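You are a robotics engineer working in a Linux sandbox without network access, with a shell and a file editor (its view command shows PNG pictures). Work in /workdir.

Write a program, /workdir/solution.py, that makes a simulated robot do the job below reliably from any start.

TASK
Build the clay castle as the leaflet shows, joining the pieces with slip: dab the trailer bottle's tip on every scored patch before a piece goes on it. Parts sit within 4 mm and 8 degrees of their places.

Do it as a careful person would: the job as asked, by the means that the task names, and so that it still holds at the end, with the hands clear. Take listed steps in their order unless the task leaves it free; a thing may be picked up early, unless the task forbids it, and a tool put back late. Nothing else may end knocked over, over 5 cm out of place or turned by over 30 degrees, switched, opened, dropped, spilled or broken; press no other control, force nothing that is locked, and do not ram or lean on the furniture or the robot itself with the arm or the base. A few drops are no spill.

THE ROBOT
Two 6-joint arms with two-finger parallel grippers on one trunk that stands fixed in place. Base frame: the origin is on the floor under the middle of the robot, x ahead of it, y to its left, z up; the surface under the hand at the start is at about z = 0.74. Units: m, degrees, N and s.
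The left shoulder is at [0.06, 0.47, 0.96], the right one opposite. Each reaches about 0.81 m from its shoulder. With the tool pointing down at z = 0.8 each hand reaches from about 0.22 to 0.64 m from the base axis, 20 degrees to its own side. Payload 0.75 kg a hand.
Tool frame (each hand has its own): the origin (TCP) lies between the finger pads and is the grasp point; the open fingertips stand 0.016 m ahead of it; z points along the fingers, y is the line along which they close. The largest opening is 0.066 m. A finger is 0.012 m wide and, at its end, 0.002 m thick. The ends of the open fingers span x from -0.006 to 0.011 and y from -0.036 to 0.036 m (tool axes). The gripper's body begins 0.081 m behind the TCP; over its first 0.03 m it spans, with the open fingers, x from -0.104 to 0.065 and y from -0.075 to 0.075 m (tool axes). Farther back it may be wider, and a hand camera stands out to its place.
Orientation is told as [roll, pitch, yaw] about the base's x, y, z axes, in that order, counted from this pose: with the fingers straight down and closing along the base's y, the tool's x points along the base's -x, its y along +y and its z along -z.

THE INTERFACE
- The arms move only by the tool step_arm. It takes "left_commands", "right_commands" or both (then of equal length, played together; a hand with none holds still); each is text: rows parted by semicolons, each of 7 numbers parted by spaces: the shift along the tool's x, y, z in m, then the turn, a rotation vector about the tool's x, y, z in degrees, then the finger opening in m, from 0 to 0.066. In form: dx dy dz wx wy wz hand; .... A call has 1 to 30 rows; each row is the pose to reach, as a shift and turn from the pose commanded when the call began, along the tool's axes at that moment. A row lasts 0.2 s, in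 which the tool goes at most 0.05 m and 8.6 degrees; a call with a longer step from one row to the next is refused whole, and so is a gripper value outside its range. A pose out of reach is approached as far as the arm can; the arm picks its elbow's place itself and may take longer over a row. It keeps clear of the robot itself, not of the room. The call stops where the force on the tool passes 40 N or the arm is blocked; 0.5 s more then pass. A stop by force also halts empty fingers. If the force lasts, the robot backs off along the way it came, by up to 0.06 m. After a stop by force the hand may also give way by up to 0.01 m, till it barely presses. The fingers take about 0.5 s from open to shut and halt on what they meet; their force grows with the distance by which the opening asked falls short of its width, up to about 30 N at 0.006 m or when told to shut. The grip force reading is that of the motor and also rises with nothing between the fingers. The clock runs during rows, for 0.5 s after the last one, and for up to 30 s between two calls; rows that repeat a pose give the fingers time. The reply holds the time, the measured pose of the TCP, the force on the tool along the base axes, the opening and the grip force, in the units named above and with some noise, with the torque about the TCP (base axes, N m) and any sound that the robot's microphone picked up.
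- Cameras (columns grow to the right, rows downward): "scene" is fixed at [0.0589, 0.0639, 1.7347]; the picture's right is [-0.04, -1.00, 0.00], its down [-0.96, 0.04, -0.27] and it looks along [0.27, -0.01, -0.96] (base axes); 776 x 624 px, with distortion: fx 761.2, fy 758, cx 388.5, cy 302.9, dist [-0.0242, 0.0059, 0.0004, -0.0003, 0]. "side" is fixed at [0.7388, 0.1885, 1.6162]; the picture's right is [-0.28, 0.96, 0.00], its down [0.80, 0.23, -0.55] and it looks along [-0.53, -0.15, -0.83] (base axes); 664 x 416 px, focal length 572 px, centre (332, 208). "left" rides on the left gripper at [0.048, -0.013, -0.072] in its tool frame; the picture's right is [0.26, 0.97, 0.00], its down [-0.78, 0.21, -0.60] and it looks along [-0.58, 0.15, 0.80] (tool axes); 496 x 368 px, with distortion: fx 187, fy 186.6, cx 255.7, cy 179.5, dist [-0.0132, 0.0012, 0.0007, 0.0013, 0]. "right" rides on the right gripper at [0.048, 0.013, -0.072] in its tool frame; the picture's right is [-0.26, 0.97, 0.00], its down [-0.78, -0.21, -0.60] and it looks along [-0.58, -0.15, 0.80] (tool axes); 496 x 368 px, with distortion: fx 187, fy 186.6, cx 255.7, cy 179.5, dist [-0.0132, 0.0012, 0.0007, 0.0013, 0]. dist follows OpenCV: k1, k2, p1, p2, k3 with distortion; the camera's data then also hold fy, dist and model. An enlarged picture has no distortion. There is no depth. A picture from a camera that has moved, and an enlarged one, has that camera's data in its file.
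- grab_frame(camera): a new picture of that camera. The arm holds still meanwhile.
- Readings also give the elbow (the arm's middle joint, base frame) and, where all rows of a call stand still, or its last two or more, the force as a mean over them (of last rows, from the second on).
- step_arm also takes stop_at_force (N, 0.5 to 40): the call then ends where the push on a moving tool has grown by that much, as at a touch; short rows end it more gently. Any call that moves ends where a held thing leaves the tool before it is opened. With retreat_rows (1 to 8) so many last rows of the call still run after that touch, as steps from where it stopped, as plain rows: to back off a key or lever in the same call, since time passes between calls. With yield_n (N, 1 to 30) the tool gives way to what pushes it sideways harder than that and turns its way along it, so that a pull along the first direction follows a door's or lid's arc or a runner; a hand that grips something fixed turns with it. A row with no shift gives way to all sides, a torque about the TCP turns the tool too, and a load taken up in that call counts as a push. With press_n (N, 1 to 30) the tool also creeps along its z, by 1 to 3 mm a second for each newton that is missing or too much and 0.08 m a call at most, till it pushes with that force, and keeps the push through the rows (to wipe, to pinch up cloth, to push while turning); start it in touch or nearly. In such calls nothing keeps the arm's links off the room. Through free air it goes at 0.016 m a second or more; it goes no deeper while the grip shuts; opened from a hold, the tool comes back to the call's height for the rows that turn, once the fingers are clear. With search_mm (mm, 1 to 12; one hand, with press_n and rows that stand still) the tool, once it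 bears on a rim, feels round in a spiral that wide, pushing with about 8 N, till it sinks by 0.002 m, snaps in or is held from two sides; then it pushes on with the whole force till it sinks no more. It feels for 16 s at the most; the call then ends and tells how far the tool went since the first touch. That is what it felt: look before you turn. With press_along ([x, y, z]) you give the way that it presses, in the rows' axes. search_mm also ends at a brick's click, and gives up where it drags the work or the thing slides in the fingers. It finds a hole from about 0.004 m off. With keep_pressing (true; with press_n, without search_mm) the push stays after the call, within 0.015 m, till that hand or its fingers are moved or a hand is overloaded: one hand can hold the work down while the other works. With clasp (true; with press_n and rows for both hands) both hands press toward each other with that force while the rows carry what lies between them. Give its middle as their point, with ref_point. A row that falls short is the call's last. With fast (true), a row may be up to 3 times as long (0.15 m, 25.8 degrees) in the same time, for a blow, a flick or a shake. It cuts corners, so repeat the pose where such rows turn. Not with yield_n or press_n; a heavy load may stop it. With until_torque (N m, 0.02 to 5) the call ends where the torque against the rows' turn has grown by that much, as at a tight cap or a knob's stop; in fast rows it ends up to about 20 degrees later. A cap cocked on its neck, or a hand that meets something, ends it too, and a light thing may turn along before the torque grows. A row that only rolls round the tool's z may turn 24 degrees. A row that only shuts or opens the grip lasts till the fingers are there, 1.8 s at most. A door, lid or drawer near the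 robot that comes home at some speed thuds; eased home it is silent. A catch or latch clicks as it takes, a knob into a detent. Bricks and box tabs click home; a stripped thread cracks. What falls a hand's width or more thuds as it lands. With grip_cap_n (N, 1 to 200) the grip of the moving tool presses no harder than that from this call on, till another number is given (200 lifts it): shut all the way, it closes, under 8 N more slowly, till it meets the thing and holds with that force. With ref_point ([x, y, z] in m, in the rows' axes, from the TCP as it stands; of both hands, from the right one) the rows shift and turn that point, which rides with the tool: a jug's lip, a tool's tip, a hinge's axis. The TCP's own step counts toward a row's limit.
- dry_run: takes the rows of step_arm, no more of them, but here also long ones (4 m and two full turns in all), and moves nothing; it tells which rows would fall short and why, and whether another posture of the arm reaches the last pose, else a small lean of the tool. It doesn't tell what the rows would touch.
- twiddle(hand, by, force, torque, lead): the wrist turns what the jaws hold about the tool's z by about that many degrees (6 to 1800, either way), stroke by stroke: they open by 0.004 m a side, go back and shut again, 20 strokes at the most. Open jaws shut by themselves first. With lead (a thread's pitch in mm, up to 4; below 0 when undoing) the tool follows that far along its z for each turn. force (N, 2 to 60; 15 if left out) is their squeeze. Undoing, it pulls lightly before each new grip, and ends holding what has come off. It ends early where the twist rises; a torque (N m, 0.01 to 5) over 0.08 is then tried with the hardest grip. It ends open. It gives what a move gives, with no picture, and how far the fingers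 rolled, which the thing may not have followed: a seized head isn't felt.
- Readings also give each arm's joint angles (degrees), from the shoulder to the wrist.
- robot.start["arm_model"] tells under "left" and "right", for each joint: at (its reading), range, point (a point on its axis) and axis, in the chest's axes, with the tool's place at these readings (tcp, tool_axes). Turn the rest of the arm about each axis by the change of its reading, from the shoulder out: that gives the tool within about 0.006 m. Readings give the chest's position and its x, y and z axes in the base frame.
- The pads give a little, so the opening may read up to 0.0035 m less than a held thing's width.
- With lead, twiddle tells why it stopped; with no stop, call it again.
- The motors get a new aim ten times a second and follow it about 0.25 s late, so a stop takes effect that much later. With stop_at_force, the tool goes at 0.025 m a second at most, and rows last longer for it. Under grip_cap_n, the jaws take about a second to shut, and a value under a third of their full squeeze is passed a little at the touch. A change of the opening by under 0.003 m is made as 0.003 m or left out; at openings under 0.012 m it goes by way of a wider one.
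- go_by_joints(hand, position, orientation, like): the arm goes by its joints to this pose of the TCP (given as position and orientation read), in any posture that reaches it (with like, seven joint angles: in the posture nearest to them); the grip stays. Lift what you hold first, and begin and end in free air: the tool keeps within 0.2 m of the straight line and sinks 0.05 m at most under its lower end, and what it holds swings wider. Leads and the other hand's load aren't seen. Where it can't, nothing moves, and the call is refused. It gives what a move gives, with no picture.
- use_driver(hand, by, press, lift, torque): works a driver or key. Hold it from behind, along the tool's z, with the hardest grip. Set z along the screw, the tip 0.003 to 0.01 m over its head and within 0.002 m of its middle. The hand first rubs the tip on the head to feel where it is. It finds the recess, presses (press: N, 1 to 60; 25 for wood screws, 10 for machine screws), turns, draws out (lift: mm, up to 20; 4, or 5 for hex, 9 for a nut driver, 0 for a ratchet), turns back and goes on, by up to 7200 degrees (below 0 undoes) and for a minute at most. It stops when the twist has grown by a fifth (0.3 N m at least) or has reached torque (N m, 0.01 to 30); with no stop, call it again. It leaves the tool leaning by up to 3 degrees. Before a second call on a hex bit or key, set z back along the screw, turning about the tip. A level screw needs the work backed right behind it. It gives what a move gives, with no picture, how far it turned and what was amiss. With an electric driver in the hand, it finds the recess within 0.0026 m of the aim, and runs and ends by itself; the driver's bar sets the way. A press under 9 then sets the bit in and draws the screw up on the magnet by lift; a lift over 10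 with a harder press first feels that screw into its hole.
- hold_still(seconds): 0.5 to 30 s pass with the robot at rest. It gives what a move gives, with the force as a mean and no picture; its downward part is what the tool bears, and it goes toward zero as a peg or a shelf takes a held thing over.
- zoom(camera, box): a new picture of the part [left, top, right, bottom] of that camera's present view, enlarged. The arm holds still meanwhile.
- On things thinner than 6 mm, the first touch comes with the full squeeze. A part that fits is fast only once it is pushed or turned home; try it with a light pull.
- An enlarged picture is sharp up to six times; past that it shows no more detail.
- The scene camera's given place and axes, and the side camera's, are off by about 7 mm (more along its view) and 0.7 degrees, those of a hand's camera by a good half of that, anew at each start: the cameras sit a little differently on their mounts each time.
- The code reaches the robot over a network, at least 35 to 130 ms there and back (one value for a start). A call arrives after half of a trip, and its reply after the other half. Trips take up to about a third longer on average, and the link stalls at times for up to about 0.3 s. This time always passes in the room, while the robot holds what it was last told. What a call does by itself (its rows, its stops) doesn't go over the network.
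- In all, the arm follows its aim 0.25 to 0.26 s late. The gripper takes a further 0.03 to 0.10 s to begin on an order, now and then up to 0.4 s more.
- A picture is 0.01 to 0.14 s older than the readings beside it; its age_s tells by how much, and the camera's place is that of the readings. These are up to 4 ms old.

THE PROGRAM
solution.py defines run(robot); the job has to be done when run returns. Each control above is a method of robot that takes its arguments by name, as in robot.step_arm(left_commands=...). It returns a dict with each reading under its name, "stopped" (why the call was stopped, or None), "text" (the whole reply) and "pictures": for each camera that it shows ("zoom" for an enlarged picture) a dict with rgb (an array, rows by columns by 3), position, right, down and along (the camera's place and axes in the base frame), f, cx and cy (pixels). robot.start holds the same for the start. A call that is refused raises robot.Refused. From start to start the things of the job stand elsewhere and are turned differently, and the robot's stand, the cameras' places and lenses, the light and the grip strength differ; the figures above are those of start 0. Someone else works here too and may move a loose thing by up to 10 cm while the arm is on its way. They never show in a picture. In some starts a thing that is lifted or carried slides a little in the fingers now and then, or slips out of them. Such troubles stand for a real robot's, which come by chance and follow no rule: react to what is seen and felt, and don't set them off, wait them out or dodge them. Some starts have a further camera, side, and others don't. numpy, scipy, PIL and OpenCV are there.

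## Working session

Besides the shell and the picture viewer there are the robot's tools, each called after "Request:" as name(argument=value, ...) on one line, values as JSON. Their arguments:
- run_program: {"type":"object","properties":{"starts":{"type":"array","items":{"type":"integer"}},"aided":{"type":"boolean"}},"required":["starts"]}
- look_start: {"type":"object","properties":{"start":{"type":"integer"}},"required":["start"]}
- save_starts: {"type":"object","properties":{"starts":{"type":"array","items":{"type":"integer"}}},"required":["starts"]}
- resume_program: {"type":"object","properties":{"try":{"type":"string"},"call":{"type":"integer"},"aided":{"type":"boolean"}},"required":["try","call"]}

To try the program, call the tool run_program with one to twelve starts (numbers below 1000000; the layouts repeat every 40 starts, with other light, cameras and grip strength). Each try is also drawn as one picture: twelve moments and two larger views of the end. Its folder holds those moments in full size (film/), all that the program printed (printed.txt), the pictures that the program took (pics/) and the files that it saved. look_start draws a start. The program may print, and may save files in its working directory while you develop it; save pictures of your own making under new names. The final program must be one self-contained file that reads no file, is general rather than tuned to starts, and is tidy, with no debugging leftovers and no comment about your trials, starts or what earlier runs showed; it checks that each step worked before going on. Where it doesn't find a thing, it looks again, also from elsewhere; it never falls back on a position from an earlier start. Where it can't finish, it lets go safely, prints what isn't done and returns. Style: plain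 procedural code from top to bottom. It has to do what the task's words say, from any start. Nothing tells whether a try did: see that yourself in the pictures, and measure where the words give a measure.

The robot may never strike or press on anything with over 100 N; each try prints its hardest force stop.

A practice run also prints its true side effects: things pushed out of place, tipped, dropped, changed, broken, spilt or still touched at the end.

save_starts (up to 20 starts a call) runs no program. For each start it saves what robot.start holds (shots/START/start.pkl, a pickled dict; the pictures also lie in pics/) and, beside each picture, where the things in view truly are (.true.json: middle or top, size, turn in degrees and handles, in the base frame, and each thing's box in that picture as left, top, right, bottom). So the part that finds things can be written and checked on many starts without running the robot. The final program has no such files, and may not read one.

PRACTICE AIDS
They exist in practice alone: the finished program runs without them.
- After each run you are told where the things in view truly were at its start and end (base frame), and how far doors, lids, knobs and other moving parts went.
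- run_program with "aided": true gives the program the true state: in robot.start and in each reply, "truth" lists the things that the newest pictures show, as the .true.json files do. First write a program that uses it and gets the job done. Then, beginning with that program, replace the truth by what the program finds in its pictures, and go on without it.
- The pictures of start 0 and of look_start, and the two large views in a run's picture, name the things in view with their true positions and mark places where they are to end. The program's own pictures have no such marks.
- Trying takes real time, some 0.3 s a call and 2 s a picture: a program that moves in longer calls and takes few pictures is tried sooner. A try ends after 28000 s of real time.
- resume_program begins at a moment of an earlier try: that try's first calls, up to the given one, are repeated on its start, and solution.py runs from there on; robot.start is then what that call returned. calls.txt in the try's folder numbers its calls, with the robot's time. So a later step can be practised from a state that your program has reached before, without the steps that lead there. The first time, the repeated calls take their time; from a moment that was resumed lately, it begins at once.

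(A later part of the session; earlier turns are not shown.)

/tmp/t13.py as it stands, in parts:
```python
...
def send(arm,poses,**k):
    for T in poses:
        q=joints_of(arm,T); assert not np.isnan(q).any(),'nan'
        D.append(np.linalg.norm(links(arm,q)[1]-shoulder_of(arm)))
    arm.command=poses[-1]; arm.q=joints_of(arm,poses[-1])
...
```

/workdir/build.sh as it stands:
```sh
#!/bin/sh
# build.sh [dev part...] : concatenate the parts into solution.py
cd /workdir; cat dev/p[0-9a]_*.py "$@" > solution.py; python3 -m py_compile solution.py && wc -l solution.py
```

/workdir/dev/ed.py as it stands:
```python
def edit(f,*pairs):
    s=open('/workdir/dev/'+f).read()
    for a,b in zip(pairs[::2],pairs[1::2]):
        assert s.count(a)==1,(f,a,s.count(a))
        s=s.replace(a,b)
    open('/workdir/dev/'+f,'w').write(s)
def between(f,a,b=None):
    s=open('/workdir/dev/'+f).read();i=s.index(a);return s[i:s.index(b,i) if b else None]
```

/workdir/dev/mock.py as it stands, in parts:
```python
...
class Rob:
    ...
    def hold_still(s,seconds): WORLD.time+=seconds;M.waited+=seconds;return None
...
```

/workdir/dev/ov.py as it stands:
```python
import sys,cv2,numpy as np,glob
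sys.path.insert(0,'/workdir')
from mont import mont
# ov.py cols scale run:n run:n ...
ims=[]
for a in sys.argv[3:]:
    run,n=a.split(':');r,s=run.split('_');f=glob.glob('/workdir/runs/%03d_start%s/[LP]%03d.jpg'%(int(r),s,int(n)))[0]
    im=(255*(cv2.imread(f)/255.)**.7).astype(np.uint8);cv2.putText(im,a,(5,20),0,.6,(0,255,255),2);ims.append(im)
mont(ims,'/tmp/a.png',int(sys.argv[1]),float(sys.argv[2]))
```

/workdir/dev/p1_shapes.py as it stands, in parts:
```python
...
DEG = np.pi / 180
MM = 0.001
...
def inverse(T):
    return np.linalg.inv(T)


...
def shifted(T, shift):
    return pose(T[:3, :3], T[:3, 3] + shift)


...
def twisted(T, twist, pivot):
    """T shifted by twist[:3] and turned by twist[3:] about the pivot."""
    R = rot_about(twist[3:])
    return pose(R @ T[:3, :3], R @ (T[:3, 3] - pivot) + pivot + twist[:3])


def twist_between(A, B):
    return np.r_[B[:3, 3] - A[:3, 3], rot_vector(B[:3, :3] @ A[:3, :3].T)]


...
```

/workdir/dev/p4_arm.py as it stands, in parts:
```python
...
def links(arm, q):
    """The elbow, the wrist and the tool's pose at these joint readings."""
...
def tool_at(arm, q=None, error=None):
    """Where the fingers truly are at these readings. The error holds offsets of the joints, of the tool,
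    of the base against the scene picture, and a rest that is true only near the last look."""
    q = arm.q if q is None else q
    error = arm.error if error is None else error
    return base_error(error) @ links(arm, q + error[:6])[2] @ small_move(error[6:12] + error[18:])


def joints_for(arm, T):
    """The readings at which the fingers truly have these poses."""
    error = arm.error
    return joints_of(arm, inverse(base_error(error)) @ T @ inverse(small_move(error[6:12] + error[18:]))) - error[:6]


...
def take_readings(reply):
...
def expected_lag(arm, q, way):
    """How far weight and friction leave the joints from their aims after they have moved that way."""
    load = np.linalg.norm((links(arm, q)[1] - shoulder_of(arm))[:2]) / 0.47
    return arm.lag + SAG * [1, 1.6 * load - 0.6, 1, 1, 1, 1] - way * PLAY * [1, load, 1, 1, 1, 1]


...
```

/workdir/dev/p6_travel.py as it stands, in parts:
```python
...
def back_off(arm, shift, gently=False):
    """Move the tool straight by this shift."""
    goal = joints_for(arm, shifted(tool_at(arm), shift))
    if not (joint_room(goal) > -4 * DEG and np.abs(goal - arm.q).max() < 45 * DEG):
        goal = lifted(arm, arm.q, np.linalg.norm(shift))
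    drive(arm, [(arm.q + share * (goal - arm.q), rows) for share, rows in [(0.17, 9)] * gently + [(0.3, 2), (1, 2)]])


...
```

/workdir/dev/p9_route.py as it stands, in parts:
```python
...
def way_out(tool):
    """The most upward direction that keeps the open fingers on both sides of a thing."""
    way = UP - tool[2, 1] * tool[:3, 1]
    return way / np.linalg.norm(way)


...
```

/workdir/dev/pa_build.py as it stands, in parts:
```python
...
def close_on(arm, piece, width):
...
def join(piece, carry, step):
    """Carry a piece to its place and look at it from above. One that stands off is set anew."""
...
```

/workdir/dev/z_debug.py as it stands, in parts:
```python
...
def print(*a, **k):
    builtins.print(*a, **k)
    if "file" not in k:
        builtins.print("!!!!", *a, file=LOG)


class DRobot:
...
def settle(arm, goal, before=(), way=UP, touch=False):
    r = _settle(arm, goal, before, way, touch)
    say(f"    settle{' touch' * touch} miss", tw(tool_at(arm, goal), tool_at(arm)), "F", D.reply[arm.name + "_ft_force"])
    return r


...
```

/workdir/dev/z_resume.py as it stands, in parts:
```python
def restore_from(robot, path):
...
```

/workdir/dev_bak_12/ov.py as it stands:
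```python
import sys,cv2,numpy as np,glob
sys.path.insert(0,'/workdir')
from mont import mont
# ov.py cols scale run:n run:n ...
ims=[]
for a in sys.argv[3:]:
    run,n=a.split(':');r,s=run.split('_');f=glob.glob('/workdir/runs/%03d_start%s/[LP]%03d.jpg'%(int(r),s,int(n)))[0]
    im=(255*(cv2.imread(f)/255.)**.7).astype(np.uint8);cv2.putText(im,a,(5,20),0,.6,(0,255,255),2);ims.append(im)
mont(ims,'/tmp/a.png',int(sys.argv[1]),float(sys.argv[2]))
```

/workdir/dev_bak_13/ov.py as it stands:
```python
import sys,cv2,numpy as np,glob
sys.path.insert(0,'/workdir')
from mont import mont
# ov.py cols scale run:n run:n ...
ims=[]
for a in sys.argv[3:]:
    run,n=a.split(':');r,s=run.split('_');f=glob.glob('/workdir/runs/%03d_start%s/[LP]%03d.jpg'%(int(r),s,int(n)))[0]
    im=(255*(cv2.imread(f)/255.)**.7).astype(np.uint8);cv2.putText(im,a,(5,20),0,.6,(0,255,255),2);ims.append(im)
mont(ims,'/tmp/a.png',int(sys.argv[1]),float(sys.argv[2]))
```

```bash
cd /workdir/dev; sed -n 387,398p ../runs/063_start6148/log.txt | cut -c1-200; sed -n 1,75p pa_build.py; sed -n '/^def expected_lag/,/^def set_fingers/p' p4_arm.py
```

```text
[  989 c444 p141] pick tower left tilt 6 at [492.8 276.8 773.6] cost 6.9 
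[ 1000 c446 p141]     settle miss [-1.4 -1.2 2.4][-0.4 -0.4 -0.2] F [1.6, -0.3, 2.8]
[ 1000 c447 p142] L124 l q0.88 h 0.1s tool[-0.1 0.1 -0.2][ 0. -0.  0.1] tower(176,0.90,0.83)[0.1 0.2 0.7][-0.1 0.1 -0.3]
[ 1003 c448 p142]     settle miss [-1.2 1. -2.3][0.4 0.4 0.2] F [-2.9, 2.0, 2.3]
[ 1005 c449 p142]     settle miss [ 1. -0.4 1.5][-0.4 -0.4 -0.2] F [0.8, -0.9, 1.9]
[ 1006 c450 p142]     fingers 0.0 -> 34.7
[ 1009 c451 p142] put_down tower on board
[ 1015 c452 p142]     settle miss [ 0.8 0.1 -0.1][0.2 0.1 0.3] F [1.5, 0.4, 1.5]
[ 1015 c453 p143] L125 l q1.01 h0.88 0.1s tool[ 0.1 0.4 -0.2][0. 0.1 0. ] held(266)[ 1.4 -0.6 4.3][-0.3 -3.1 -0.8] true-mine [0.8 0.6 0.1]
[ 1018 c454 p143]     settle miss [-0.3 0.3 -1. ][ 0.1 -0. -0.3] F [-0.4, 0.5, 0.7]
[ 1018 c455 p144] L126 l q1.06 h0.87 0.1s tool[ 0.2 -0.2 0.1][-0.1 0. -0. ] held(273)[ 0. -0.  0.1][-0.2 0. -0. ] true-mine [0.4 0.7 0.3]
[ 1021 c456 p144]     settle touch miss [ 0.3 -1.6 2.2][-0.3 -0.1 0.2] F [1.0, -1.4, 5.1]


# ---------------------------------------------------------------- picking up and setting down

FLOOR_ENDS = np.array([(x, y, 9) for x in (-95, 95) for y in (-30, 0, 30)]) * MM


def clearing_height(piece, tool):
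    """How far the fingers must rise from this grasp to be well over the piece."""
    return corners_of(piece)[:, 2].max() - apply(tool, [0, 0, 16 * MM])[2] + 20 * MM


def closed_grip(piece, tool):
    """How a piece sits once the fingers have closed on it from this pose: centred, and flat against the pads."""
    seen = inverse(piece.T) @ tool
    closing, pads = seen[:3, 1], apply(seen, PADS)
    square = closing * (np.abs(closing) == np.abs(closing).max() if piece.shape.turns else np.array([1, 1, 0]))
    square /= np.linalg.norm(square)
    slide = square * (square @ (piece.shape.middle - pads))
    return inverse(twisted(seen, np.r_[slide, rot_vector(rot_between(closing, square))], pads))


def close_on(arm, piece, width):
    set_fingers(arm, 0)
    if not -5 * MM < arm.opening - width < 3 * MM:
        set_fingers(arm, max(width, arm.opening) + 14 * MM)
        piece.lost = True
        raise Trouble(f"the fingers did not close on the {piece.kind}")
    arm.held, arm.width, arm.jolted = piece, width, not piece.flat
    arm.grip = arm.first_grip = closed_grip(piece, tool_at(arm))


def pick(piece, carry, measured=False):
    """Look at the piece from just above, come down around it, close and lift."""
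    arm, grasp = carry.arm, carry.grasp
    for thing in present():
        if thing.missed:
            if among(thing, WORLD.pieces):
                refute(thing)
            raise Trouble(f"the {thing.kind} seems to have moved")
    use_arm(arm)
    arm.asked = roomy_opening(piece.T @ grasp, carry.span, without(present(), piece) + [WORLD.leaflet, PLATFORM])
    way = way_out(piece.T @ grasp)
    above = min(clearing_height(piece, piece.T @ grasp), 0.06) * way
    variant = piece.variants[:1]
    arm.failed_grasps.append(piece.T @ grasp)  # It is struck off again once the fingers are there.
    for _ in range(3):
        approach(arm, shifted(piece.T @ grasp, above))
        look(arm, [] if measured else [piece], corners_of(piece))
        if variant and variant[0] is not piece.variants[0]:
            raise Trouble(f"the {piece.kind} lies another way up than it seemed")
        distance, angle = miss_of(tool_at(arm), shifted(piece.T @ grasp, above))
        if distance < 4 * MM and angle < 5 * DEG:
            break
    for attempt in range(3):
        settle(arm, joints_for(arm, piece.T @ grasp), way=way)
        miss = tool_at(arm)[:3, 3] - (piece.T @ grasp)[:3, 3]
        if miss @ way > 7 * MM or attempt == 2 and np.linalg.norm(miss) > 4 * MM:
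            raise Trouble(f"the fingers did not get around the {piece.kind}")
        if np.linalg.norm(miss - (miss @ way) * way) < 1.3 * MM and abs(miss @ way) < 1.6 * MM:
            break
    arm.failed_grasps.pop()
    close_on(arm, piece, carry.width)
    if piece is WORLD.bottle:
        back_off(arm, 0.085 * way)
        look(arm, [], held_corners(arm))  # If it has slid down, its tip is still in the stand.
    else:  # A piece that does not lie flat may rest on a round tool, which a brisk lift would set rolling.
        back_off(arm, 0.03 * way, gently=not piece.flat)


def touch_down(arm, tool, before=()):
    """Lower the tool to this pose and on, till what it holds bears lightly. Gives the height where it touched."""
    for depth in np.array([2.5, 4.7, 7.0, 9.5]) * MM:
        short = settle(arm, joints_for(arm, shifted(tool, -depth * UP)), before, touch=True)
        if short > 1.3 * MM:
def expected_lag(arm, q, way):
    """How far weight and friction leave the joints from their aims after they have moved that way."""
    load = np.linalg.norm((links(arm, q)[1] - shoulder_of(arm))[:2]) / 0.47
    return arm.lag + SAG * [1, 1.6 * load - 0.6, 1, 1, 1, 1] - way * PLAY * [1, load, 1, 1, 1, 1]


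def drive(arm, legs):
    """Go through joint readings, each in at least so many rows, aiming past them by the expected lag."""
    if not min(joint_room(goal) for goal, _ in legs) > min(-5 * DEG, joint_room(arm.q) - 1 * DEG):
        raise Trouble(f"the {arm.name} arm cannot reach there")
    last, poses = arm.q, []
    for goal, rows in legs:
        twist = twist_between(links(arm, last)[2], links(arm, goal)[2])
        rows = max(rows, int(max(np.linalg.norm(twist[:3]) / 0.04, np.linalg.norm(twist[3:]) / (7.5 * DEG),
                                 np.abs(goal - last).max() / (7.5 * DEG))) + 1)
        arm.way = np.where(np.abs(goal - last) > 0.05 * DEG, np.sign(goal - last), arm.way)
        poses += [links(arm, q - expected_lag(arm, q, arm.way))[2] for q in np.linspace(last, goal, rows + 1)[1:]]
        last = goal
    arm.parked = False
    send(arm, poses)


def raised(arm, q, shift):
    """Readings for the tool, or the foot of what it holds, shifted upward and leaning slightly, so that on the way
    back to q the three big joints all turn forward: only then does their friction repeat."""
    foot = np.eye(4) if arm.held is None else arm.grip
    now = links(arm, q)[2] @ foot
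    J = np.array([twist_between(now, links(arm, q + 1e-5 * e)[2] @ foot) / 1e-5 for e in np.eye(6)]).T
    leads = -np.array([0.4, 0.95]) * DEG * np.linalg.norm(shift) / (12 * MM)
    return q + np.linalg.lstsq(np.vstack([J[:3], np.eye(6)[[0, 2]], 0.01 * J[3:]]), np.r_[shift, leads, 0, 0, 0],
                               rcond=None)[0]


def settle(arm, goal, before=(), way=UP, touch=False):
    """Come down slowly on these readings. Gives the height by which the tool stayed above them."""
    if not joint_room(goal) > -5 * DEG:
        raise Trouble(f"the {arm.name} arm cannot reach there")
    legs = list(before)
    run = (goal - (legs[-1][0] if legs else arm.q))[:3] / DEG
    if (run < [0.15, 0.35, 0.4]).any() or run.max() > 4:
        legs.append((raised(arm, goal, 12 * MM * way), int(np.clip(np.abs(run).max() / 1.2, 3, 7))))
    drive(arm, legs + [(goal, 5)])
    short = tool_at(arm)[2, 3] - tool_at(arm, goal)[2, 3]
    if not touch and arm.adrift:
        arm.command, arm.adrift = links(arm, arm.q - expected_lag(arm, arm.q, arm.way))[2], False
    elif not touch and short < 8 * MM and arm.upward_force < 12:
        arm.lag = arm.lag + (arm.q - goal) * (0.55 if np.abs(goal - arm.last_settled).max() < 6 * DEG else 0.9)
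        arm.last_settled = goal
    return short


def set_fingers(arm, opening):
```

```bash
cd /workdir/dev; python3 ov.py 2 1.0 63_6148:124 63_6148:125; cat z_resume.py | head -40
```

```text
def restore_from(robot, path):
    class U(pickle.Unpickler):
        def persistent_load(s, p):
            return {'robot': lambda: robot, 'shape': lambda: SHAPES[p[1]], 'rgb': lambda: None,
                    'fixed': lambda: {'platform': PLATFORM, 'table': TABLE}[p[1]]}[p[0]]()

        def find_class(s, module, name):
            return Record if name in ("Record", "SimpleNamespace") else super().find_class(module, name)
    raw = open(path, "rb").read()
    if "/W" not in path:
        raw = pickle.loads(raw)[0]
    w, extra = U(io.BytesIO(raw)).load()
    vars(WORLD).clear()
    vars(WORLD).update(w)
    SHAPES["floor"] = WORLD.floor.shape
    return extra
```

View /tmp/a.png

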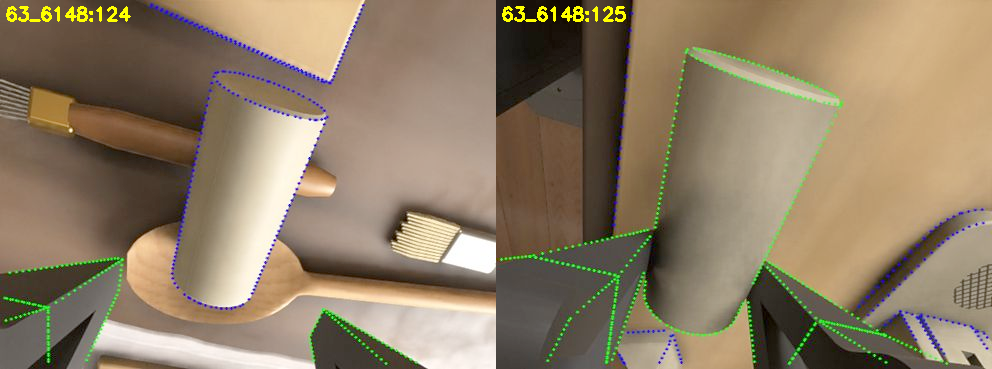

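```bash
cd /workdir; sed -n '/^def back_off/,/^def park/p' dev/p6_travel.py; sed -n '/^def set_fingers/,$p' dev/p4_arm.py; sed -n '/^def send/,/^def expected_lag/p' dev/p4_arm.py | head -14; cat > /tmp/res.py <<'EOF'


def show(robot, tag):
    reply = robot.grab_frame(camera="left")
    out = []
    for t in reply["truth"]:
        if "scoring" in t["name"] or t["name"] == "round tower" and t["centre"][0] > 0.48 or "spoon" in t["name"]:
            out.append("%s %s %d/%d" % (t["name"][:5], " ".join("%.0f" % (1000 * c) for c in t["centre"]), t["yaw"], t["tilt"]))
    print(tag, np.round(np.array(reply["left_position"]) * 1000, 1), " | ".join(sorted(out)))


def run(robot):
    raw, robot = robot, DRobot(robot)
    arm, (piece,), *_ = restore_from(robot, "/workdir/runs/063_start6148/L124.pkl")
    take_readings(robot.start)
    tool = arm.failed_grasps[-1]
    way = way_out(tool)
    print("tcp in piece", (inverse(piece.T) @ tool)[:3, 3] / MM, "way", way, "opening", arm.asked, piece.flat)
    show(raw, "above")
    for n in range(2):
        settle(arm, joints_for(arm, tool), way=way)
        show(raw, "settled")
    close_on(arm, piece, 0.036)
    show(raw, "closed")
    for n in range(3):
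        back_off(arm, 0.004 * way, gently=True)
        show(raw, "lifted")
    back_off(arm, 0.02 * way, gently=True)
    show(raw, "lifted")
    raw.hold_still(seconds=3)
    show(raw, "later")
EOF
./build.sh dev/z_debug.py dev/z_resume.py /tmp/res.py
```

```text
def back_off(arm, shift, gently=False):
    """Move the tool straight by this shift."""
    goal = joints_for(arm, shifted(tool_at(arm), shift))
    if not (joint_room(goal) > -4 * DEG and np.abs(goal - arm.q).max() < 45 * DEG):
        goal = lifted(arm, arm.q, np.linalg.norm(shift))
    drive(arm, [(arm.q + share * (goal - arm.q), rows) for share, rows in [(0.17, 9)] * gently + [(0.3, 2), (1, 2)]])


def park(arm):
def set_fingers(arm, opening):
    arm.asked = float(np.clip(opening, 0, WIDEST))
    send(arm, [arm.command])
def send(arm, poses, **options):
    """Command these read poses, in rows short enough for the arm."""
    rows = []
    for T in poses:
        last = rows[-1] if rows else arm.command
        twist = twist_between(last, T)
        count = int(max(np.linalg.norm(twist[:3]) / 0.048, np.linalg.norm(twist[3:]) / (8.3 * DEG))) + 1
        rows += [twisted(last, twist * k / count, last[:3, 3]) for k in range(1, count + 1)]
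    for first in range(0, len(rows), 30):
        steps = [inverse(arm.command) @ T for T in rows[first:first + 30]]
        text = ";".join(" ".join(f"{n:.6f}" for n in (*S[:3, 3], *rot_vector(S[:3, :3]) / DEG, arm.asked))
                        for S in steps)
        reply = WORLD.robot.step_arm(**{arm.name + "_commands": text}, **options)
        take_readings(reply)
2956 solution.py
```

Request:
resume_program(try="runs/063_start6148", call=447, aided=true)

```text
start 6148: the program crashed; ended at 1000 s after 1 calls; force stops 0; side effects: none; picture: runs/072_start6148/film.png
truly, at the start (base frame, m): castle floor middle [0.419, -0.02, 0.753], turned -90.0 degrees; gate wall middle [0.373, 0.17, 0.776], turned -90.0 degrees; window wall middle [0.445, 0.155, 0.776], turned -90.0 degrees; short wall middle [0.268, -0.022, 0.776], turned -11.0 degrees; round tower middle [0.526, 0.287, 0.768], turned -120.0 degrees; cone roof middle [0.353, -0.166, 0.769], turned 66.0 degrees; short wall middle [0.359, 0.356, 0.744], turned -169.0 degrees; round tower middle [0.319, 0.178, 0.783], turned 108.0 degrees; cone roof middle [0.287, -0.23, 0.769], turned 86.0 degrees; battlement roof middle [0.46, -0.198, 0.758], turned 111.0 degrees; square turret middle [0.279, 0.1, 0.762], turned -56.0 degrees; pyramid spire middle [0.28, -0.071, 0.765], turned -157.0 degrees; slip trailer bottle middle [0.395, -0.305, 0.829], turned -90.0 degrees; clay pieces board middle [0.365, -0.02, 0.744], turned -90.0 degrees; trailer stand middle [0.395, -0.305, 0.786], turned -90.0 degrees; castle leaflet middle [0.622, -0.04, 0.873], turned -90.0 degrees
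truly, at the end (base frame, m): castle floor middle [0.417, -0.022, 0.753], turned -90.0 degrees; gate wall middle [0.402, -0.023, 0.786], turned 90.0 degrees; window wall middle [0.445, -0.023, 0.786], turned -90.0 degrees; short wall middle [0.423, 0.016, 0.786], turned 0.0 degrees; round tower middle [0.526, 0.287, 0.768], turned -120.0 degrees; cone roof middle [0.353, -0.166, 0.769], turned 65.0 degrees; short wall middle [0.423, -0.056, 0.786], turned -1.0 degrees; round tower middle [0.319, 0.178, 0.783], turned 107.0 degrees; cone roof middle [0.287, -0.23, 0.769], turned 86.0 degrees; battlement roof middle [0.423, -0.022, 0.823], turned -89.0 degrees; square turret middle [0.423, -0.021, 0.838], turned -90.0 degrees; pyramid spire middle [0.28, -0.071, 0.765], turned -157.0 degrees; wire scoring tool middle [0.518, 0.259, 0.746], turned -86.0 degrees; wooden spoon middle [0.547, 0.401, 0.748], turned -81.0 degrees; large clay slab middle [0.678, 0.305, 0.756], turned -85.0 degrees; slip brush middle [0.515, 0.47, 0.746], turned -86.0 degrees
tcp in piece [ 0.  -9.3 53. ] way [ 0.  -0.1  1. ] opening 0.0598 False
Traceback (most recent call last):
  File "solution.py", line 2944, in run
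    show(raw, "above")
    ~~~~^^^^^^^^^^^^^^
  File "solution.py", line 2934, in show
    print(tag, np.round(np.array(reply["left_position"]) * 1000, 1), " | ".join(sorted(out)))
                                 ~~~~~^^^^^^^^^^^^^^^^^
KeyError: 'left_position'
```

```bash
cd /workdir; sed -i 's/np.round(np.array(reply\["left_position"\]) \* 1000, 1)/np.round(tool_at(WORLD.arms[0])[:3, 3] * 1000, 1)/' /tmp/res.py; ./build.sh dev/z_debug.py dev/z_resume.py /tmp/res.py
```

```text
2956 solution.py
```

Request:
resume_program(try="runs/063_start6148", call=447, aided=true)

```text
start 6148: the program ran to its end; ended at 1024 s after 17 calls; force stops 0; side effects: castle tower0 is still touched; picture: runs/073_start6148/film.png
truly, at the start (base frame, m): castle floor middle [0.419, -0.02, 0.753], turned -90.0 degrees; gate wall middle [0.373, 0.17, 0.776], turned -90.0 degrees; window wall middle [0.445, 0.155, 0.776], turned -90.0 degrees; short wall middle [0.268, -0.022, 0.776], turned -11.0 degrees; round tower middle [0.526, 0.287, 0.768], turned -120.0 degrees; cone roof middle [0.353, -0.166, 0.769], turned 66.0 degrees; short wall middle [0.359, 0.356, 0.744], turned -169.0 degrees; round tower middle [0.319, 0.178, 0.783], turned 108.0 degrees; cone roof middle [0.287, -0.23, 0.769], turned 86.0 degrees; battlement roof middle [0.46, -0.198, 0.758], turned 111.0 degrees; square turret middle [0.279, 0.1, 0.762], turned -56.0 degrees; pyramid spire middle [0.28, -0.071, 0.765], turned -157.0 degrees; slip trailer bottle middle [0.395, -0.305, 0.829], turned -90.0 degrees; clay pieces board middle [0.365, -0.02, 0.744], turned -90.0 degrees; trailer stand middle [0.395, -0.305, 0.786], turned -90.0 degrees; castle leaflet middle [0.622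, -0.04, 0.873], turned -90.0 degrees
truly, at the end (base frame, m): castle floor middle [0.417, -0.022, 0.753], turned -90.0 degrees; gate wall middle [0.402, -0.023, 0.786], turned 90.0 degrees; window wall middle [0.445, -0.023, 0.786], turned -90.0 degrees; short wall middle [0.423, 0.016, 0.786], turned 0.0 degrees; round tower middle [0.523, 0.284, 0.793], turned -122.0 degrees; cone roof middle [0.353, -0.166, 0.769], turned 65.0 degrees; round tower middle [0.319, 0.178, 0.783], turned 107.0 degrees; cone roof middle [0.287, -0.23, 0.769], turned 86.0 degrees; battlement roof middle [0.423, -0.022, 0.823], turned -89.0 degrees; square turret middle [0.423, -0.021, 0.838], turned -90.0 degrees; pyramid spire middle [0.28, -0.071, 0.765], turned -157.0 degrees; wire scoring tool middle [0.519, 0.259, 0.746], turned -86.0 degrees; wooden spoon middle [0.548, 0.401, 0.747], turned -81.0 degrees; large clay slab middle [0.678, 0.305, 0.756], turned -85.0 degrees; slip brush middle [0.515, 0.47, 0.746], turned -86.0 degrees; plywood work board middle [0.712, 0.385, 0.744], turned -88.0 degrees
tcp in piece [ 0.  -9.3 53. ] way [ 0.  -0.1  1. ] opening 0.0598 False
above [545.3 273.5 829. ] round 526 287 768 -120/98 | wire  518 259 746 -86/36 | woode 547 401 748 -81/5
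settled [547.  279.6 774.1] round 526 287 768 -120/98 | wire  518 259 746 -86/36 | woode 547 401 748 -81/5
settled [546.7 279.7 774.5] round 526 287 768 -120/98 | wire  518 259 746 -86/36 | woode 547 401 748 -81/5
closed [546.8 279.6 774.1] round 526 287 768 -120/98 | wire  518 259 746 -86/36 | woode 547 400 748 -81/5
lifted [545.4 279.  775.9] round 525 287 770 -121/98 | wire  519 259 746 -86/27 | woode 548 401 747 -81/0
lifted [545.4 278.1 778. ] round 525 286 772 -122/98 | wire  519 259 746 -86/27 | woode 548 401 747 -81/0
lifted [544.3 278.3 779.8] round 524 286 774 -123/98 | wire  519 259 746 -86/27 | woode 548 401 747 -81/0
lifted [542.9 277.  797.4] round 522 285 791 -123/98 | wire  519 259 746 -86/27 | woode 548 401 747 -81/0
later [542.9 277.  797.4] round 523 284 793 -122/98 | wire  519 259 746 -86/27 | woode 548 401 747 -81/0
```

```bash
cd /workdir; python3 - <<'EOF'
s=open('/tmp/res.py').read()
a=s.index('    for n in range(3):\n        back_off'); b=s.index('    raw.hold_still')
s=s[:a]+'    back_off(arm, 0.03 * way, gently=True)\n    show(raw, "lifted")\n'+s[b:]
open('/tmp/res.py','w').write(s)
EOF
./build.sh dev/z_debug.py dev/z_resume.py /tmp/res.py
```

```text
2953 solution.py
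```

Request:
resume_program(try="runs/063_start6148", call=447, aided=true)

```text
start 6148: the program ran to its end; ended at 1014 s after 11 calls; force stops 0; side effects: castle tower0 is still touched; picture: runs/074_start6148/film.png
truly, at the start (base frame, m): castle floor middle [0.419, -0.02, 0.753], turned -90.0 degrees; gate wall middle [0.373, 0.17, 0.776], turned -90.0 degrees; window wall middle [0.445, 0.155, 0.776], turned -90.0 degrees; short wall middle [0.268, -0.022, 0.776], turned -11.0 degrees; round tower middle [0.526, 0.287, 0.768], turned -120.0 degrees; cone roof middle [0.353, -0.166, 0.769], turned 66.0 degrees; short wall middle [0.359, 0.356, 0.744], turned -169.0 degrees; round tower middle [0.319, 0.178, 0.783], turned 108.0 degrees; cone roof middle [0.287, -0.23, 0.769], turned 86.0 degrees; battlement roof middle [0.46, -0.198, 0.758], turned 111.0 degrees; square turret middle [0.279, 0.1, 0.762], turned -56.0 degrees; pyramid spire middle [0.28, -0.071, 0.765], turned -157.0 degrees; slip trailer bottle middle [0.395, -0.305, 0.829], turned -90.0 degrees; clay pieces board middle [0.365, -0.02, 0.744], turned -90.0 degrees; trailer stand middle [0.395, -0.305, 0.786], turned -90.0 degrees; castle leaflet middle [0.622, -0.04, 0.873], turned -90.0 degrees
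truly, at the end (base frame, m): castle floor middle [0.417, -0.022, 0.753], turned -90.0 degrees; gate wall middle [0.402, -0.023, 0.786], turned 90.0 degrees; window wall middle [0.445, -0.023, 0.786], turned -90.0 degrees; short wall middle [0.423, 0.016, 0.786], turned 0.0 degrees; round tower middle [0.524, 0.284, 0.797], turned -127.0 degrees; cone roof middle [0.353, -0.166, 0.769], turned 65.0 degrees; round tower middle [0.319, 0.178, 0.783], turned 107.0 degrees; cone roof middle [0.287, -0.23, 0.769], turned 86.0 degrees; battlement roof middle [0.423, -0.022, 0.823], turned -89.0 degrees; square turret middle [0.423, -0.021, 0.838], turned -90.0 degrees; pyramid spire middle [0.28, -0.071, 0.765], turned -157.0 degrees; wire scoring tool middle [0.519, 0.259, 0.746], turned -86.0 degrees; wooden spoon middle [0.548, 0.401, 0.747], turned -81.0 degrees; large clay slab middle [0.678, 0.305, 0.756], turned -85.0 degrees; slip brush middle [0.515, 0.47, 0.746], turned -86.0 degrees; plywood work board middle [0.712, 0.385, 0.744], turned -88.0 degrees
tcp in piece [ 0.  -9.3 53. ] way [ 0.  -0.1  1. ] opening 0.0598 False
above [545.3 273.5 829. ] round 526 287 768 -120/98 | wire  518 259 746 -86/36 | woode 547 401 748 -81/5
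settled [547.  279.6 774.1] round 526 287 768 -120/98 | wire  518 259 746 -86/36 | woode 547 401 748 -81/5
settled [546.7 279.7 774.5] round 526 287 768 -120/98 | wire  518 259 746 -86/36 | woode 547 401 748 -81/5
closed [546.8 279.6 774.1] round 526 287 768 -120/98 | wire  518 259 746 -86/36 | woode 547 400 748 -81/5
lifted [545.4 277.6 801.7] round 525 285 796 -128/98 | wire  519 259 746 -86/23 | woode 548 401 747 -81/0
later [545.4 277.6 801.7] round 524 284 797 -127/98 | wire  519 259 746 -86/23 | woode 548 401 747 -81/0
```

```bash
cd /workdir; python3 - <<'EOF'
s=open('/tmp/res.py').read()
a=s.index('    show(raw, "above")'); b=s.index('    back_off(arm, 0.03')
s=s[:a]+'''    arm.command = links(arm, arm.q - expected_lag(arm, arm.q, np.ones(6)))[2]
    show(raw, "closed")
    return
'''+s[b:]
open('/tmp/res.py','w').write(s)
EOF
./build.sh dev/z_debug.py dev/z_resume.py /tmp/res.py; sed -n 446,453p runs/063_start6148/calls.txt
```

```text
2950 solution.py
446 1000.2 s step_arm
447 1000.3 s zoom
448 1002.8 s step_arm
449 1005.0 s step_arm
450 1006.0 s step_arm
451 1009.2 s step_arm
452 1015.4 s step_arm
453 1015.5 s zoom
```

Request:
resume_program(try="runs/063_start6148", call=450, aided=true)

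```text
start 6148: the program ran to its end; ended at 1006 s after 1 calls; force stops 0; side effects: castle tower0 is still touched; picture: runs/075_start6148/film.png
truly, at the start (base frame, m): castle floor middle [0.419, -0.02, 0.753], turned -90.0 degrees; gate wall middle [0.373, 0.17, 0.776], turned -90.0 degrees; window wall middle [0.445, 0.155, 0.776], turned -90.0 degrees; short wall middle [0.268, -0.022, 0.776], turned -11.0 degrees; round tower middle [0.526, 0.287, 0.768], turned -120.0 degrees; cone roof middle [0.353, -0.166, 0.769], turned 66.0 degrees; short wall middle [0.359, 0.356, 0.744], turned -169.0 degrees; round tower middle [0.319, 0.178, 0.783], turned 108.0 degrees; cone roof middle [0.287, -0.23, 0.769], turned 86.0 degrees; battlement roof middle [0.46, -0.198, 0.758], turned 111.0 degrees; square turret middle [0.279, 0.1, 0.762], turned -56.0 degrees; pyramid spire middle [0.28, -0.071, 0.765], turned -157.0 degrees; slip trailer bottle middle [0.395, -0.305, 0.829], turned -90.0 degrees; clay pieces board middle [0.365, -0.02, 0.744], turned -90.0 degrees; trailer stand middle [0.395, -0.305, 0.786], turned -90.0 degrees; castle leaflet middle [0.622, -0.04, 0.873], turned -90.0 degrees
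truly, at the end (base frame, m): castle floor middle [0.417, -0.022, 0.753], turned -90.0 degrees; gate wall middle [0.402, -0.023, 0.786], turned 90.0 degrees; window wall middle [0.445, -0.023, 0.786], turned -90.0 degrees; short wall middle [0.423, 0.016, 0.786], turned 0.0 degrees; round tower middle [0.525, 0.287, 0.768], turned -121.0 degrees; cone roof middle [0.353, -0.166, 0.769], turned 65.0 degrees; round tower middle [0.319, 0.178, 0.783], turned 107.0 degrees; cone roof middle [0.287, -0.23, 0.769], turned 86.0 degrees; battlement roof middle [0.423, -0.022, 0.823], turned -89.0 degrees; square turret middle [0.423, -0.021, 0.838], turned -90.0 degrees; pyramid spire middle [0.28, -0.071, 0.765], turned -157.0 degrees; wire scoring tool middle [0.518, 0.259, 0.746], turned -86.0 degrees; wooden spoon middle [0.547, 0.4, 0.748], turned -81.0 degrees; large clay slab middle [0.678, 0.305, 0.756], turned -85.0 degrees; slip brush middle [0.515, 0.47, 0.746], turned -86.0 degrees; plywood work board middle [0.712, 0.385, 0.744], turned -88.0 degrees
tcp in piece [ 0.  -9.3 53. ] way [ 0.  -0.1  1. ] opening 0.0598 False
closed [547.1 279.5 775.6] round 525 287 768 -121/98 | wire  518 259 746 -86/38 | woode 547 400 748 -81/5
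```

```bash
cd /workdir; python3 - <<'EOF'
s=open('/tmp/res.py').read()
a=s.index('    arm.command = links'); b=s.index('    back_off(arm, 0.03')
s=s[:a]+'''    for n in range(2):
        settle(arm, joints_for(arm, tool), way=way)
    close_on(arm, piece, 0.036)
    print(tool_at(arm)[:3, 3] * 1000)
'''+s[b:]
open('/tmp/res.py','w').write(s)
EOF
./build.sh dev/z_debug.py dev/z_resume.py /tmp/res.py; grep -n "^PLAY\|^SAG" dev/p4_arm.py
```

```text
2951 solution.py
10:PLAY = np.array([0.25, 0.72, 0.36, 0.1, 0.1, 0.22]) * DEG
11:SAG = np.array([0.0, 1.15, 0.0, 0.0, 0.5, 0.0]) * DEG
```

Request:
resume_program(try="runs/063_start6148", call=447, aided=true)

```text
start 6148: the program ran to its end; ended at 1013 s after 7 calls; force stops 0; side effects: scoring tool was pushed out of place; castle tower0 is still touched; picture: runs/076_start6148/film.png
truly, at the start (base frame, m): castle floor middle [0.419, -0.02, 0.753], turned -90.0 degrees; gate wall middle [0.373, 0.17, 0.776], turned -90.0 degrees; window wall middle [0.445, 0.155, 0.776], turned -90.0 degrees; short wall middle [0.268, -0.022, 0.776], turned -11.0 degrees; round tower middle [0.526, 0.287, 0.768], turned -120.0 degrees; cone roof middle [0.353, -0.166, 0.769], turned 66.0 degrees; short wall middle [0.359, 0.356, 0.744], turned -169.0 degrees; round tower middle [0.319, 0.178, 0.783], turned 108.0 degrees; cone roof middle [0.287, -0.23, 0.769], turned 86.0 degrees; battlement roof middle [0.46, -0.198, 0.758], turned 111.0 degrees; square turret middle [0.279, 0.1, 0.762], turned -56.0 degrees; pyramid spire middle [0.28, -0.071, 0.765], turned -157.0 degrees; slip trailer bottle middle [0.395, -0.305, 0.829], turned -90.0 degrees; clay pieces board middle [0.365, -0.02,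 0.744], turned -90.0 degrees; trailer stand middle [0.395, -0.305, 0.786], turned -90.0 degrees; castle leaflet middle [0.622, -0.04, 0.873], turned -90.0 degrees
truly, at the end (base frame, m): castle floor middle [0.417, -0.022, 0.753], turned -90.0 degrees; gate wall middle [0.402, -0.023, 0.786], turned 90.0 degrees; window wall middle [0.445, -0.023, 0.786], turned -90.0 degrees; short wall middle [0.423, 0.016, 0.786], turned 0.0 degrees; round tower middle [0.526, 0.284, 0.798], turned -120.0 degrees; cone roof middle [0.353, -0.166, 0.769], turned 65.0 degrees; round tower middle [0.319, 0.178, 0.783], turned 107.0 degrees; cone roof middle [0.287, -0.23, 0.769], turned 86.0 degrees; battlement roof middle [0.423, -0.022, 0.823], turned -89.0 degrees; square turret middle [0.423, -0.021, 0.838], turned -90.0 degrees; pyramid spire middle [0.28, -0.071, 0.765], turned -157.0 degrees; wire scoring tool middle [0.522, 0.259, 0.746], turned -86.0 degrees; wooden spoon middle [0.547, 0.401, 0.747], turned -80.0 degrees; large clay slab middle [0.678, 0.305, 0.756], turned -85.0 degrees; slip brush middle [0.515, 0.47, 0.746], turned -86.0 degrees; plywood work board middle [0.712, 0.385, 0.744], turned -88.0 degrees
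tcp in piece [ 0.  -9.3 53. ] way [ 0.  -0.1  1. ] opening 0.0598 False
[547.4 279.7 775.2]
lifted [546.6 277.1 803.2] round 525 285 796 -120/98 | wire  522 259 746 -86/1 | woode 547 401 747 -80/0
later [546.6 277.1 803.2] round 526 284 798 -120/98 | wire  522 259 746 -86/1 | woode 547 401 747 -80/0
```

```bash
cd /workdir; cp /tmp/res.py /tmp/res0.py; python3 - <<'EOF'
s=open('/tmp/res.py').read()
s=s.replace('''    back_off(arm, 0.03 * way, gently=True)
''','''    goal = joints_for(arm, shifted(tool_at(arm), 4 * MM * way))
    arm.way = np.where(np.abs(goal - arm.q) > 0.05 * DEG, np.sign(goal - arm.q), arm.way)
    first, aim = arm.command, links(arm, goal - expected_lag(arm, goal, arm.way))[2]
    tw = twist_between(first, aim)
    print("command step", tw[:3] / MM, tw[3:] / DEG, "joints", (goal - arm.q) / DEG)
    send(arm, [twisted(first, k / 30 * tw, first[:3, 3]) for k in range(1, 31)])
    show(raw, "eased")
    back_off(arm, 0.026 * way)
''')
open('/tmp/res.py','w').write(s)
EOF
./build.sh dev/z_debug.py dev/z_resume.py /tmp/res.py
```

```text
2958 solution.py
```

Request:
resume_program(try="runs/063_start6148", call=447, aided=true)

```text
start 6148: the program ran to its end; ended at 1018 s after 9 calls; force stops 0; side effects: castle tower0 is still touched; picture: runs/077_start6148/film.png
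truly, at the start (base frame, m): castle floor middle [0.419, -0.02, 0.753], turned -90.0 degrees; gate wall middle [0.373, 0.17, 0.776], turned -90.0 degrees; window wall middle [0.445, 0.155, 0.776], turned -90.0 degrees; short wall middle [0.268, -0.022, 0.776], turned -11.0 degrees; round tower middle [0.526, 0.287, 0.768], turned -120.0 degrees; cone roof middle [0.353, -0.166, 0.769], turned 66.0 degrees; short wall middle [0.359, 0.356, 0.744], turned -169.0 degrees; round tower middle [0.319, 0.178, 0.783], turned 108.0 degrees; cone roof middle [0.287, -0.23, 0.769], turned 86.0 degrees; battlement roof middle [0.46, -0.198, 0.758], turned 111.0 degrees; square turret middle [0.279, 0.1, 0.762], turned -56.0 degrees; pyramid spire middle [0.28, -0.071, 0.765], turned -157.0 degrees; slip trailer bottle middle [0.395, -0.305, 0.829], turned -90.0 degrees; clay pieces board middle [0.365, -0.02, 0.744], turned -90.0 degrees; trailer stand middle [0.395, -0.305, 0.786], turned -90.0 degrees; castle leaflet middle [0.622, -0.04, 0.873], turned -90.0 degrees
truly, at the end (base frame, m): castle floor middle [0.417, -0.022, 0.753], turned -90.0 degrees; gate wall middle [0.402, -0.023, 0.786], turned 90.0 degrees; window wall middle [0.445, -0.023, 0.786], turned -90.0 degrees; short wall middle [0.423, 0.016, 0.786], turned 0.0 degrees; round tower middle [0.53, 0.284, 0.798], turned -118.0 degrees; cone roof middle [0.353, -0.166, 0.769], turned 65.0 degrees; round tower middle [0.319, 0.178, 0.783], turned 107.0 degrees; cone roof middle [0.287, -0.23, 0.769], turned 86.0 degrees; battlement roof middle [0.423, -0.022, 0.823], turned -89.0 degrees; square turret middle [0.423, -0.021, 0.838], turned -90.0 degrees; pyramid spire middle [0.28, -0.071, 0.765],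 turned -157.0 degrees; wire scoring tool middle [0.519, 0.259, 0.746], turned -86.0 degrees; wooden spoon middle [0.548, 0.401, 0.747], turned -81.0 degrees; large clay slab middle [0.678, 0.305, 0.756], turned -85.0 degrees; slip brush middle [0.515, 0.47, 0.746], turned -86.0 degrees; plywood work board middle [0.712, 0.385, 0.744], turned -88.0 degrees
tcp in piece [ 0.  -9.3 53. ] way [ 0.  -0.1  1. ] opening 0.0598 False
[547.7 279.4 774.5]
command step [ 8.6 -3.5 22. ] [-0.7 -2.4  0.1] joints [ 0.  -0.4 -0.1  0.   0.5 -0. ]
eased [549.6 278.2 779.1] round 528 286 772 -118/97 | wire  519 259 746 -86/27 | woode 548 401 747 -81/0
lifted [550.  276.3 802.7] round 529 284 796 -119/97 | wire  519 259 746 -86/27 | woode 548 401 747 -81/0
later [550.  276.3 802.7] round 530 284 798 -118/97 | wire  519 259 746 -86/27 | woode 548 401 747 -81/0
```

```bash
cd /workdir/dev; cat > /tmp/e.py <<'EOF'
from ed import *
edit('p4_arm.py',
'''def drive(arm, legs):
    """Go through joint readings, each in at least so many rows, aiming past them by the expected lag."""
''','''def drive(arm, legs, eased=False):
    """Go through joint readings, each in at least so many rows, aiming past them by the expected lag.

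    Eased, the change of that lag is spread over a whole call too, so that the arm sets off without a jerk."""
''',
'''        last = goal
    arm.parked = False
''','''        last = goal
    if eased:
        twist = twist_between(arm.command, poses[-1])
        poses = [twisted(arm.command, twist * k / 30, arm.command[:3, 3]) for k in range(1, 31)]
    arm.parked = False
''')
edit('p6_travel.py',
'''    drive(arm, [(arm.q + share * (goal - arm.q), rows) for share, rows in [(0.17, 9)] * gently + [(0.3, 2), (1, 2)]])
''','''    if gently:
        drive(arm, [(arm.q + 0.14 * (goal - arm.q), 1)], eased=True)
    drive(arm, [(arm.q + share * (goal - arm.q), 2) for share in (0.3, 1)])
''')
EOF
PYTHONPATH=. python3 /tmp/e.py; grep -n "drive" z_debug.py; grep -n "gently" p*.py; cd ..; sed 's/    way = way_out(tool)/    tool = shifted(tool, np.array(OFF) * MM)\n    way = way_out(tool)/' /tmp/res0.py > /tmp/res1.py; echo "OFF = [1.2, 0.8, 1.0]" > /tmp/off.py; ./build.sh dev/z_debug.py dev/z_resume.py /tmp/res1.py /tmp/off.py
```

```text
264:    drive(arm, [(joints_for(arm, shifted(tool_at(arm), 16 * MM * UP)), 6)])
267:    drive(arm, [(q0, 6)])
p6_travel.py:124:def back_off(arm, shift, gently=False):
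p6_travel.py:129:    if gently:
pa_build.py:68:        back_off(arm, 0.03 * way, gently=not piece.flat)
2960 solution.py
```

Request:
resume_program(try="runs/063_start6148", call=447, aided=true)

```text
start 6148: the program ran to its end; ended at 1018 s after 8 calls; force stops 0; side effects: castle tower0 is still touched; picture: runs/078_start6148/film.png
truly, at the start (base frame, m): castle floor middle [0.419, -0.02, 0.753], turned -90.0 degrees; gate wall middle [0.373, 0.17, 0.776], turned -90.0 degrees; window wall middle [0.445, 0.155, 0.776], turned -90.0 degrees; short wall middle [0.268, -0.022, 0.776], turned -11.0 degrees; round tower middle [0.526, 0.287, 0.768], turned -120.0 degrees; cone roof middle [0.353, -0.166, 0.769], turned 66.0 degrees; short wall middle [0.359, 0.356, 0.744], turned -169.0 degrees; round tower middle [0.319, 0.178, 0.783], turned 108.0 degrees; cone roof middle [0.287, -0.23, 0.769], turned 86.0 degrees; battlement roof middle [0.46, -0.198, 0.758], turned 111.0 degrees; square turret middle [0.279, 0.1, 0.762], turned -56.0 degrees; pyramid spire middle [0.28, -0.071, 0.765], turned -157.0 degrees; slip trailer bottle middle [0.395, -0.305, 0.829], turned -90.0 degrees; clay pieces board middle [0.365, -0.02, 0.744], turned -90.0 degrees; trailer stand middle [0.395, -0.305, 0.786], turned -90.0 degrees; castle leaflet middle [0.622, -0.04, 0.873], turned -90.0 degrees
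truly, at the end (base frame, m): castle floor middle [0.417, -0.022, 0.753], turned -90.0 degrees; gate wall middle [0.402, -0.023, 0.786], turned 90.0 degrees; window wall middle [0.445, -0.023, 0.786], turned -90.0 degrees; short wall middle [0.423, 0.016, 0.786], turned 0.0 degrees; round tower middle [0.525, 0.286, 0.796], turned -121.0 degrees; cone roof middle [0.353, -0.166, 0.769], turned 65.0 degrees; round tower middle [0.319, 0.178, 0.783], turned 107.0 degrees; cone roof middle [0.287, -0.23, 0.769], turned 86.0 degrees; battlement roof middle [0.423, -0.022, 0.823], turned -89.0 degrees; square turret middle [0.423, -0.021, 0.838], turned -90.0 degrees; pyramid spire middle [0.28, -0.071, 0.765], turned -157.0 degrees; wire scoring tool middle [0.518, 0.259, 0.746], turned -86.0 degrees; wooden spoon middle [0.547, 0.401, 0.747], turned -81.0 degrees; large clay slab middle [0.678, 0.305, 0.756], turned -85.0 degrees; slip brush middle [0.515, 0.47, 0.746], turned -86.0 degrees; plywood work board middle [0.712, 0.385, 0.744], turned -88.0 degrees
tcp in piece [ -0.8 -10.4  54.1] way [ 0.  -0.1  1. ] opening 0.0598 False
[548.  281.  774.4]
lifted [547.5 279.4 801.1] round 525 287 795 -121/98 | wire  518 259 746 -86/27 | woode 547 401 747 -81/1
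later [547.5 279.4 801.1] round 525 286 796 -121/98 | wire  518 259 746 -86/27 | woode 547 401 747 -81/1
```

```bash
cd /workdir; echo "OFF = [-1.0, -1.2, 0.5]" > /tmp/off.py; ./build.sh dev/z_debug.py dev/z_resume.py /tmp/res1.py /tmp/off.py
```

```text
2960 solution.py
```

Request:
resume_program(try="runs/063_start6148", call=447, aided=true)

```text
start 6148: the program ran to its end; ended at 1018 s after 8 calls; force stops 0; side effects: castle tower0 is still touched; picture: runs/079_start6148/film.png
truly, at the start (base frame, m): castle floor middle [0.419, -0.02, 0.753], turned -90.0 degrees; gate wall middle [0.373, 0.17, 0.776], turned -90.0 degrees; window wall middle [0.445, 0.155, 0.776], turned -90.0 degrees; short wall middle [0.268, -0.022, 0.776], turned -11.0 degrees; round tower middle [0.526, 0.287, 0.768], turned -120.0 degrees; cone roof middle [0.353, -0.166, 0.769], turned 66.0 degrees; short wall middle [0.359, 0.356, 0.744], turned -169.0 degrees; round tower middle [0.319, 0.178, 0.783], turned 108.0 degrees; cone roof middle [0.287, -0.23, 0.769], turned 86.0 degrees; battlement roof middle [0.46, -0.198, 0.758], turned 111.0 degrees; square turret middle [0.279, 0.1, 0.762], turned -56.0 degrees; pyramid spire middle [0.28, -0.071, 0.765], turned -157.0 degrees; slip trailer bottle middle [0.395, -0.305, 0.829], turned -90.0 degrees; clay pieces board middle [0.365, -0.02, 0.744], turned -90.0 degrees; trailer stand middle [0.395, -0.305, 0.786], turned -90.0 degrees; castle leaflet middle [0.622, -0.04, 0.873], turned -90.0 degrees
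truly, at the end (base frame, m): castle floor middle [0.417, -0.022, 0.753], turned -90.0 degrees; gate wall middle [0.402, -0.023, 0.786], turned 90.0 degrees; window wall middle [0.445, -0.023, 0.786], turned -90.0 degrees; short wall middle [0.423, 0.016, 0.786], turned 0.0 degrees; round tower middle [0.526, 0.284, 0.796], turned -124.0 degrees; cone roof middle [0.353, -0.166, 0.769], turned 65.0 degrees; round tower middle [0.319, 0.178, 0.783], turned 107.0 degrees; cone roof middle [0.287, -0.23, 0.769], turned 86.0 degrees; battlement roof middle [0.423, -0.022, 0.823], turned -89.0 degrees; square turret middle [0.423, -0.021, 0.838], turned -90.0 degrees; pyramid spire middle [0.28, -0.071, 0.765], turned -157.0 degrees; wire scoring tool middle [0.518, 0.258, 0.746], turned -86.0 degrees; wooden spoon middle [0.549, 0.401, 0.747], turned -82.0 degrees; large clay slab middle [0.678, 0.305, 0.756], turned -85.0 degrees; slip brush middle [0.515, 0.47, 0.746], turned -86.0 degrees; plywood work board middle [0.712, 0.385, 0.744], turned -88.0 degrees
tcp in piece [ 1.1 -9.8 51.9] way [ 0.  -0.1  1. ] opening 0.0598 False
[545.2 278.2 775. ]
lifted [544.8 276.4 801.9] round 525 285 795 -125/99 | wire  518 258 746 -86/27 | woode 549 401 747 -82/0
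later [544.8 276.4 801.9] round 526 284 796 -124/99 | wire  518 258 746 -86/27 | woode 549 401 747 -82/0
```

```bash
cd /workdir; echo "OFF = [0.5, -1.5, -1.0]" > /tmp/off.py; ./build.sh dev/z_debug.py dev/z_resume.py /tmp/res1.py /tmp/off.py
```

```text
2960 solution.py
```

Request:
resume_program(try="runs/063_start6148", call=447, aided=true)

```text
start 6148: the program ran to its end; ended at 1018 s after 8 calls; force stops 0; side effects: castle tower0 is still touched; picture: runs/080_start6148/film.png
truly, at the start (base frame, m): castle floor middle [0.419, -0.02, 0.753], turned -90.0 degrees; gate wall middle [0.373, 0.17, 0.776], turned -90.0 degrees; window wall middle [0.445, 0.155, 0.776], turned -90.0 degrees; short wall middle [0.268, -0.022, 0.776], turned -11.0 degrees; round tower middle [0.526, 0.287, 0.768], turned -120.0 degrees; cone roof middle [0.353, -0.166, 0.769], turned 66.0 degrees; short wall middle [0.359, 0.356, 0.744], turned -169.0 degrees; round tower middle [0.319, 0.178, 0.783], turned 108.0 degrees; cone roof middle [0.287, -0.23, 0.769], turned 86.0 degrees; battlement roof middle [0.46, -0.198, 0.758], turned 111.0 degrees; square turret middle [0.279, 0.1, 0.762], turned -56.0 degrees; pyramid spire middle [0.28, -0.071, 0.765], turned -157.0 degrees; slip trailer bottle middle [0.395, -0.305, 0.829], turned -90.0 degrees; clay pieces board middle [0.365, -0.02, 0.744], turned -90.0 degrees; trailer stand middle [0.395, -0.305, 0.786], turned -90.0 degrees; castle leaflet middle [0.622, -0.04, 0.873], turned -90.0 degrees
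truly, at the end (base frame, m): castle floor middle [0.417, -0.022, 0.753], turned -90.0 degrees; gate wall middle [0.402, -0.023, 0.786], turned 90.0 degrees; window wall middle [0.445, -0.023, 0.786], turned -90.0 degrees; short wall middle [0.423, 0.016, 0.786], turned 0.0 degrees; round tower middle [0.526, 0.282, 0.797], turned -127.0 degrees; cone roof middle [0.353, -0.166, 0.769], turned 65.0 degrees; round tower middle [0.319, 0.178, 0.783], turned 107.0 degrees; cone roof middle [0.287, -0.23, 0.769], turned 86.0 degrees; battlement roof middle [0.423, -0.022, 0.823], turned -89.0 degrees; square turret middle [0.423, -0.021, 0.838], turned -90.0 degrees; pyramid spire middle [0.28, -0.071, 0.765], turned -157.0 degrees; wire scoring tool middle [0.517, 0.257, 0.746], turned -86.0 degrees; wooden spoon middle [0.55, 0.4, 0.747], turned -83.0 degrees; large clay slab middle [0.678, 0.305, 0.756], turned -85.0 degrees; slip brush middle [0.515, 0.47, 0.746], turned -86.0 degrees; plywood work board middle [0.712, 0.385, 0.744], turned -88.0 degrees
tcp in piece [ 1.6 -8.6 53.6] way [ 0.  -0.1  1. ] opening 0.0598 False
[546.9 277.6 774.2]
lifted [546.3 275.2 801.4] round 525 283 795 -128/99 | wire  517 257 746 -86/27 | woode 550 400 747 -83/2
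later [546.3 275.2 801.4] round 526 282 797 -127/99 | wire  517 257 746 -86/27 | woode 550 400 747 -83/2
```

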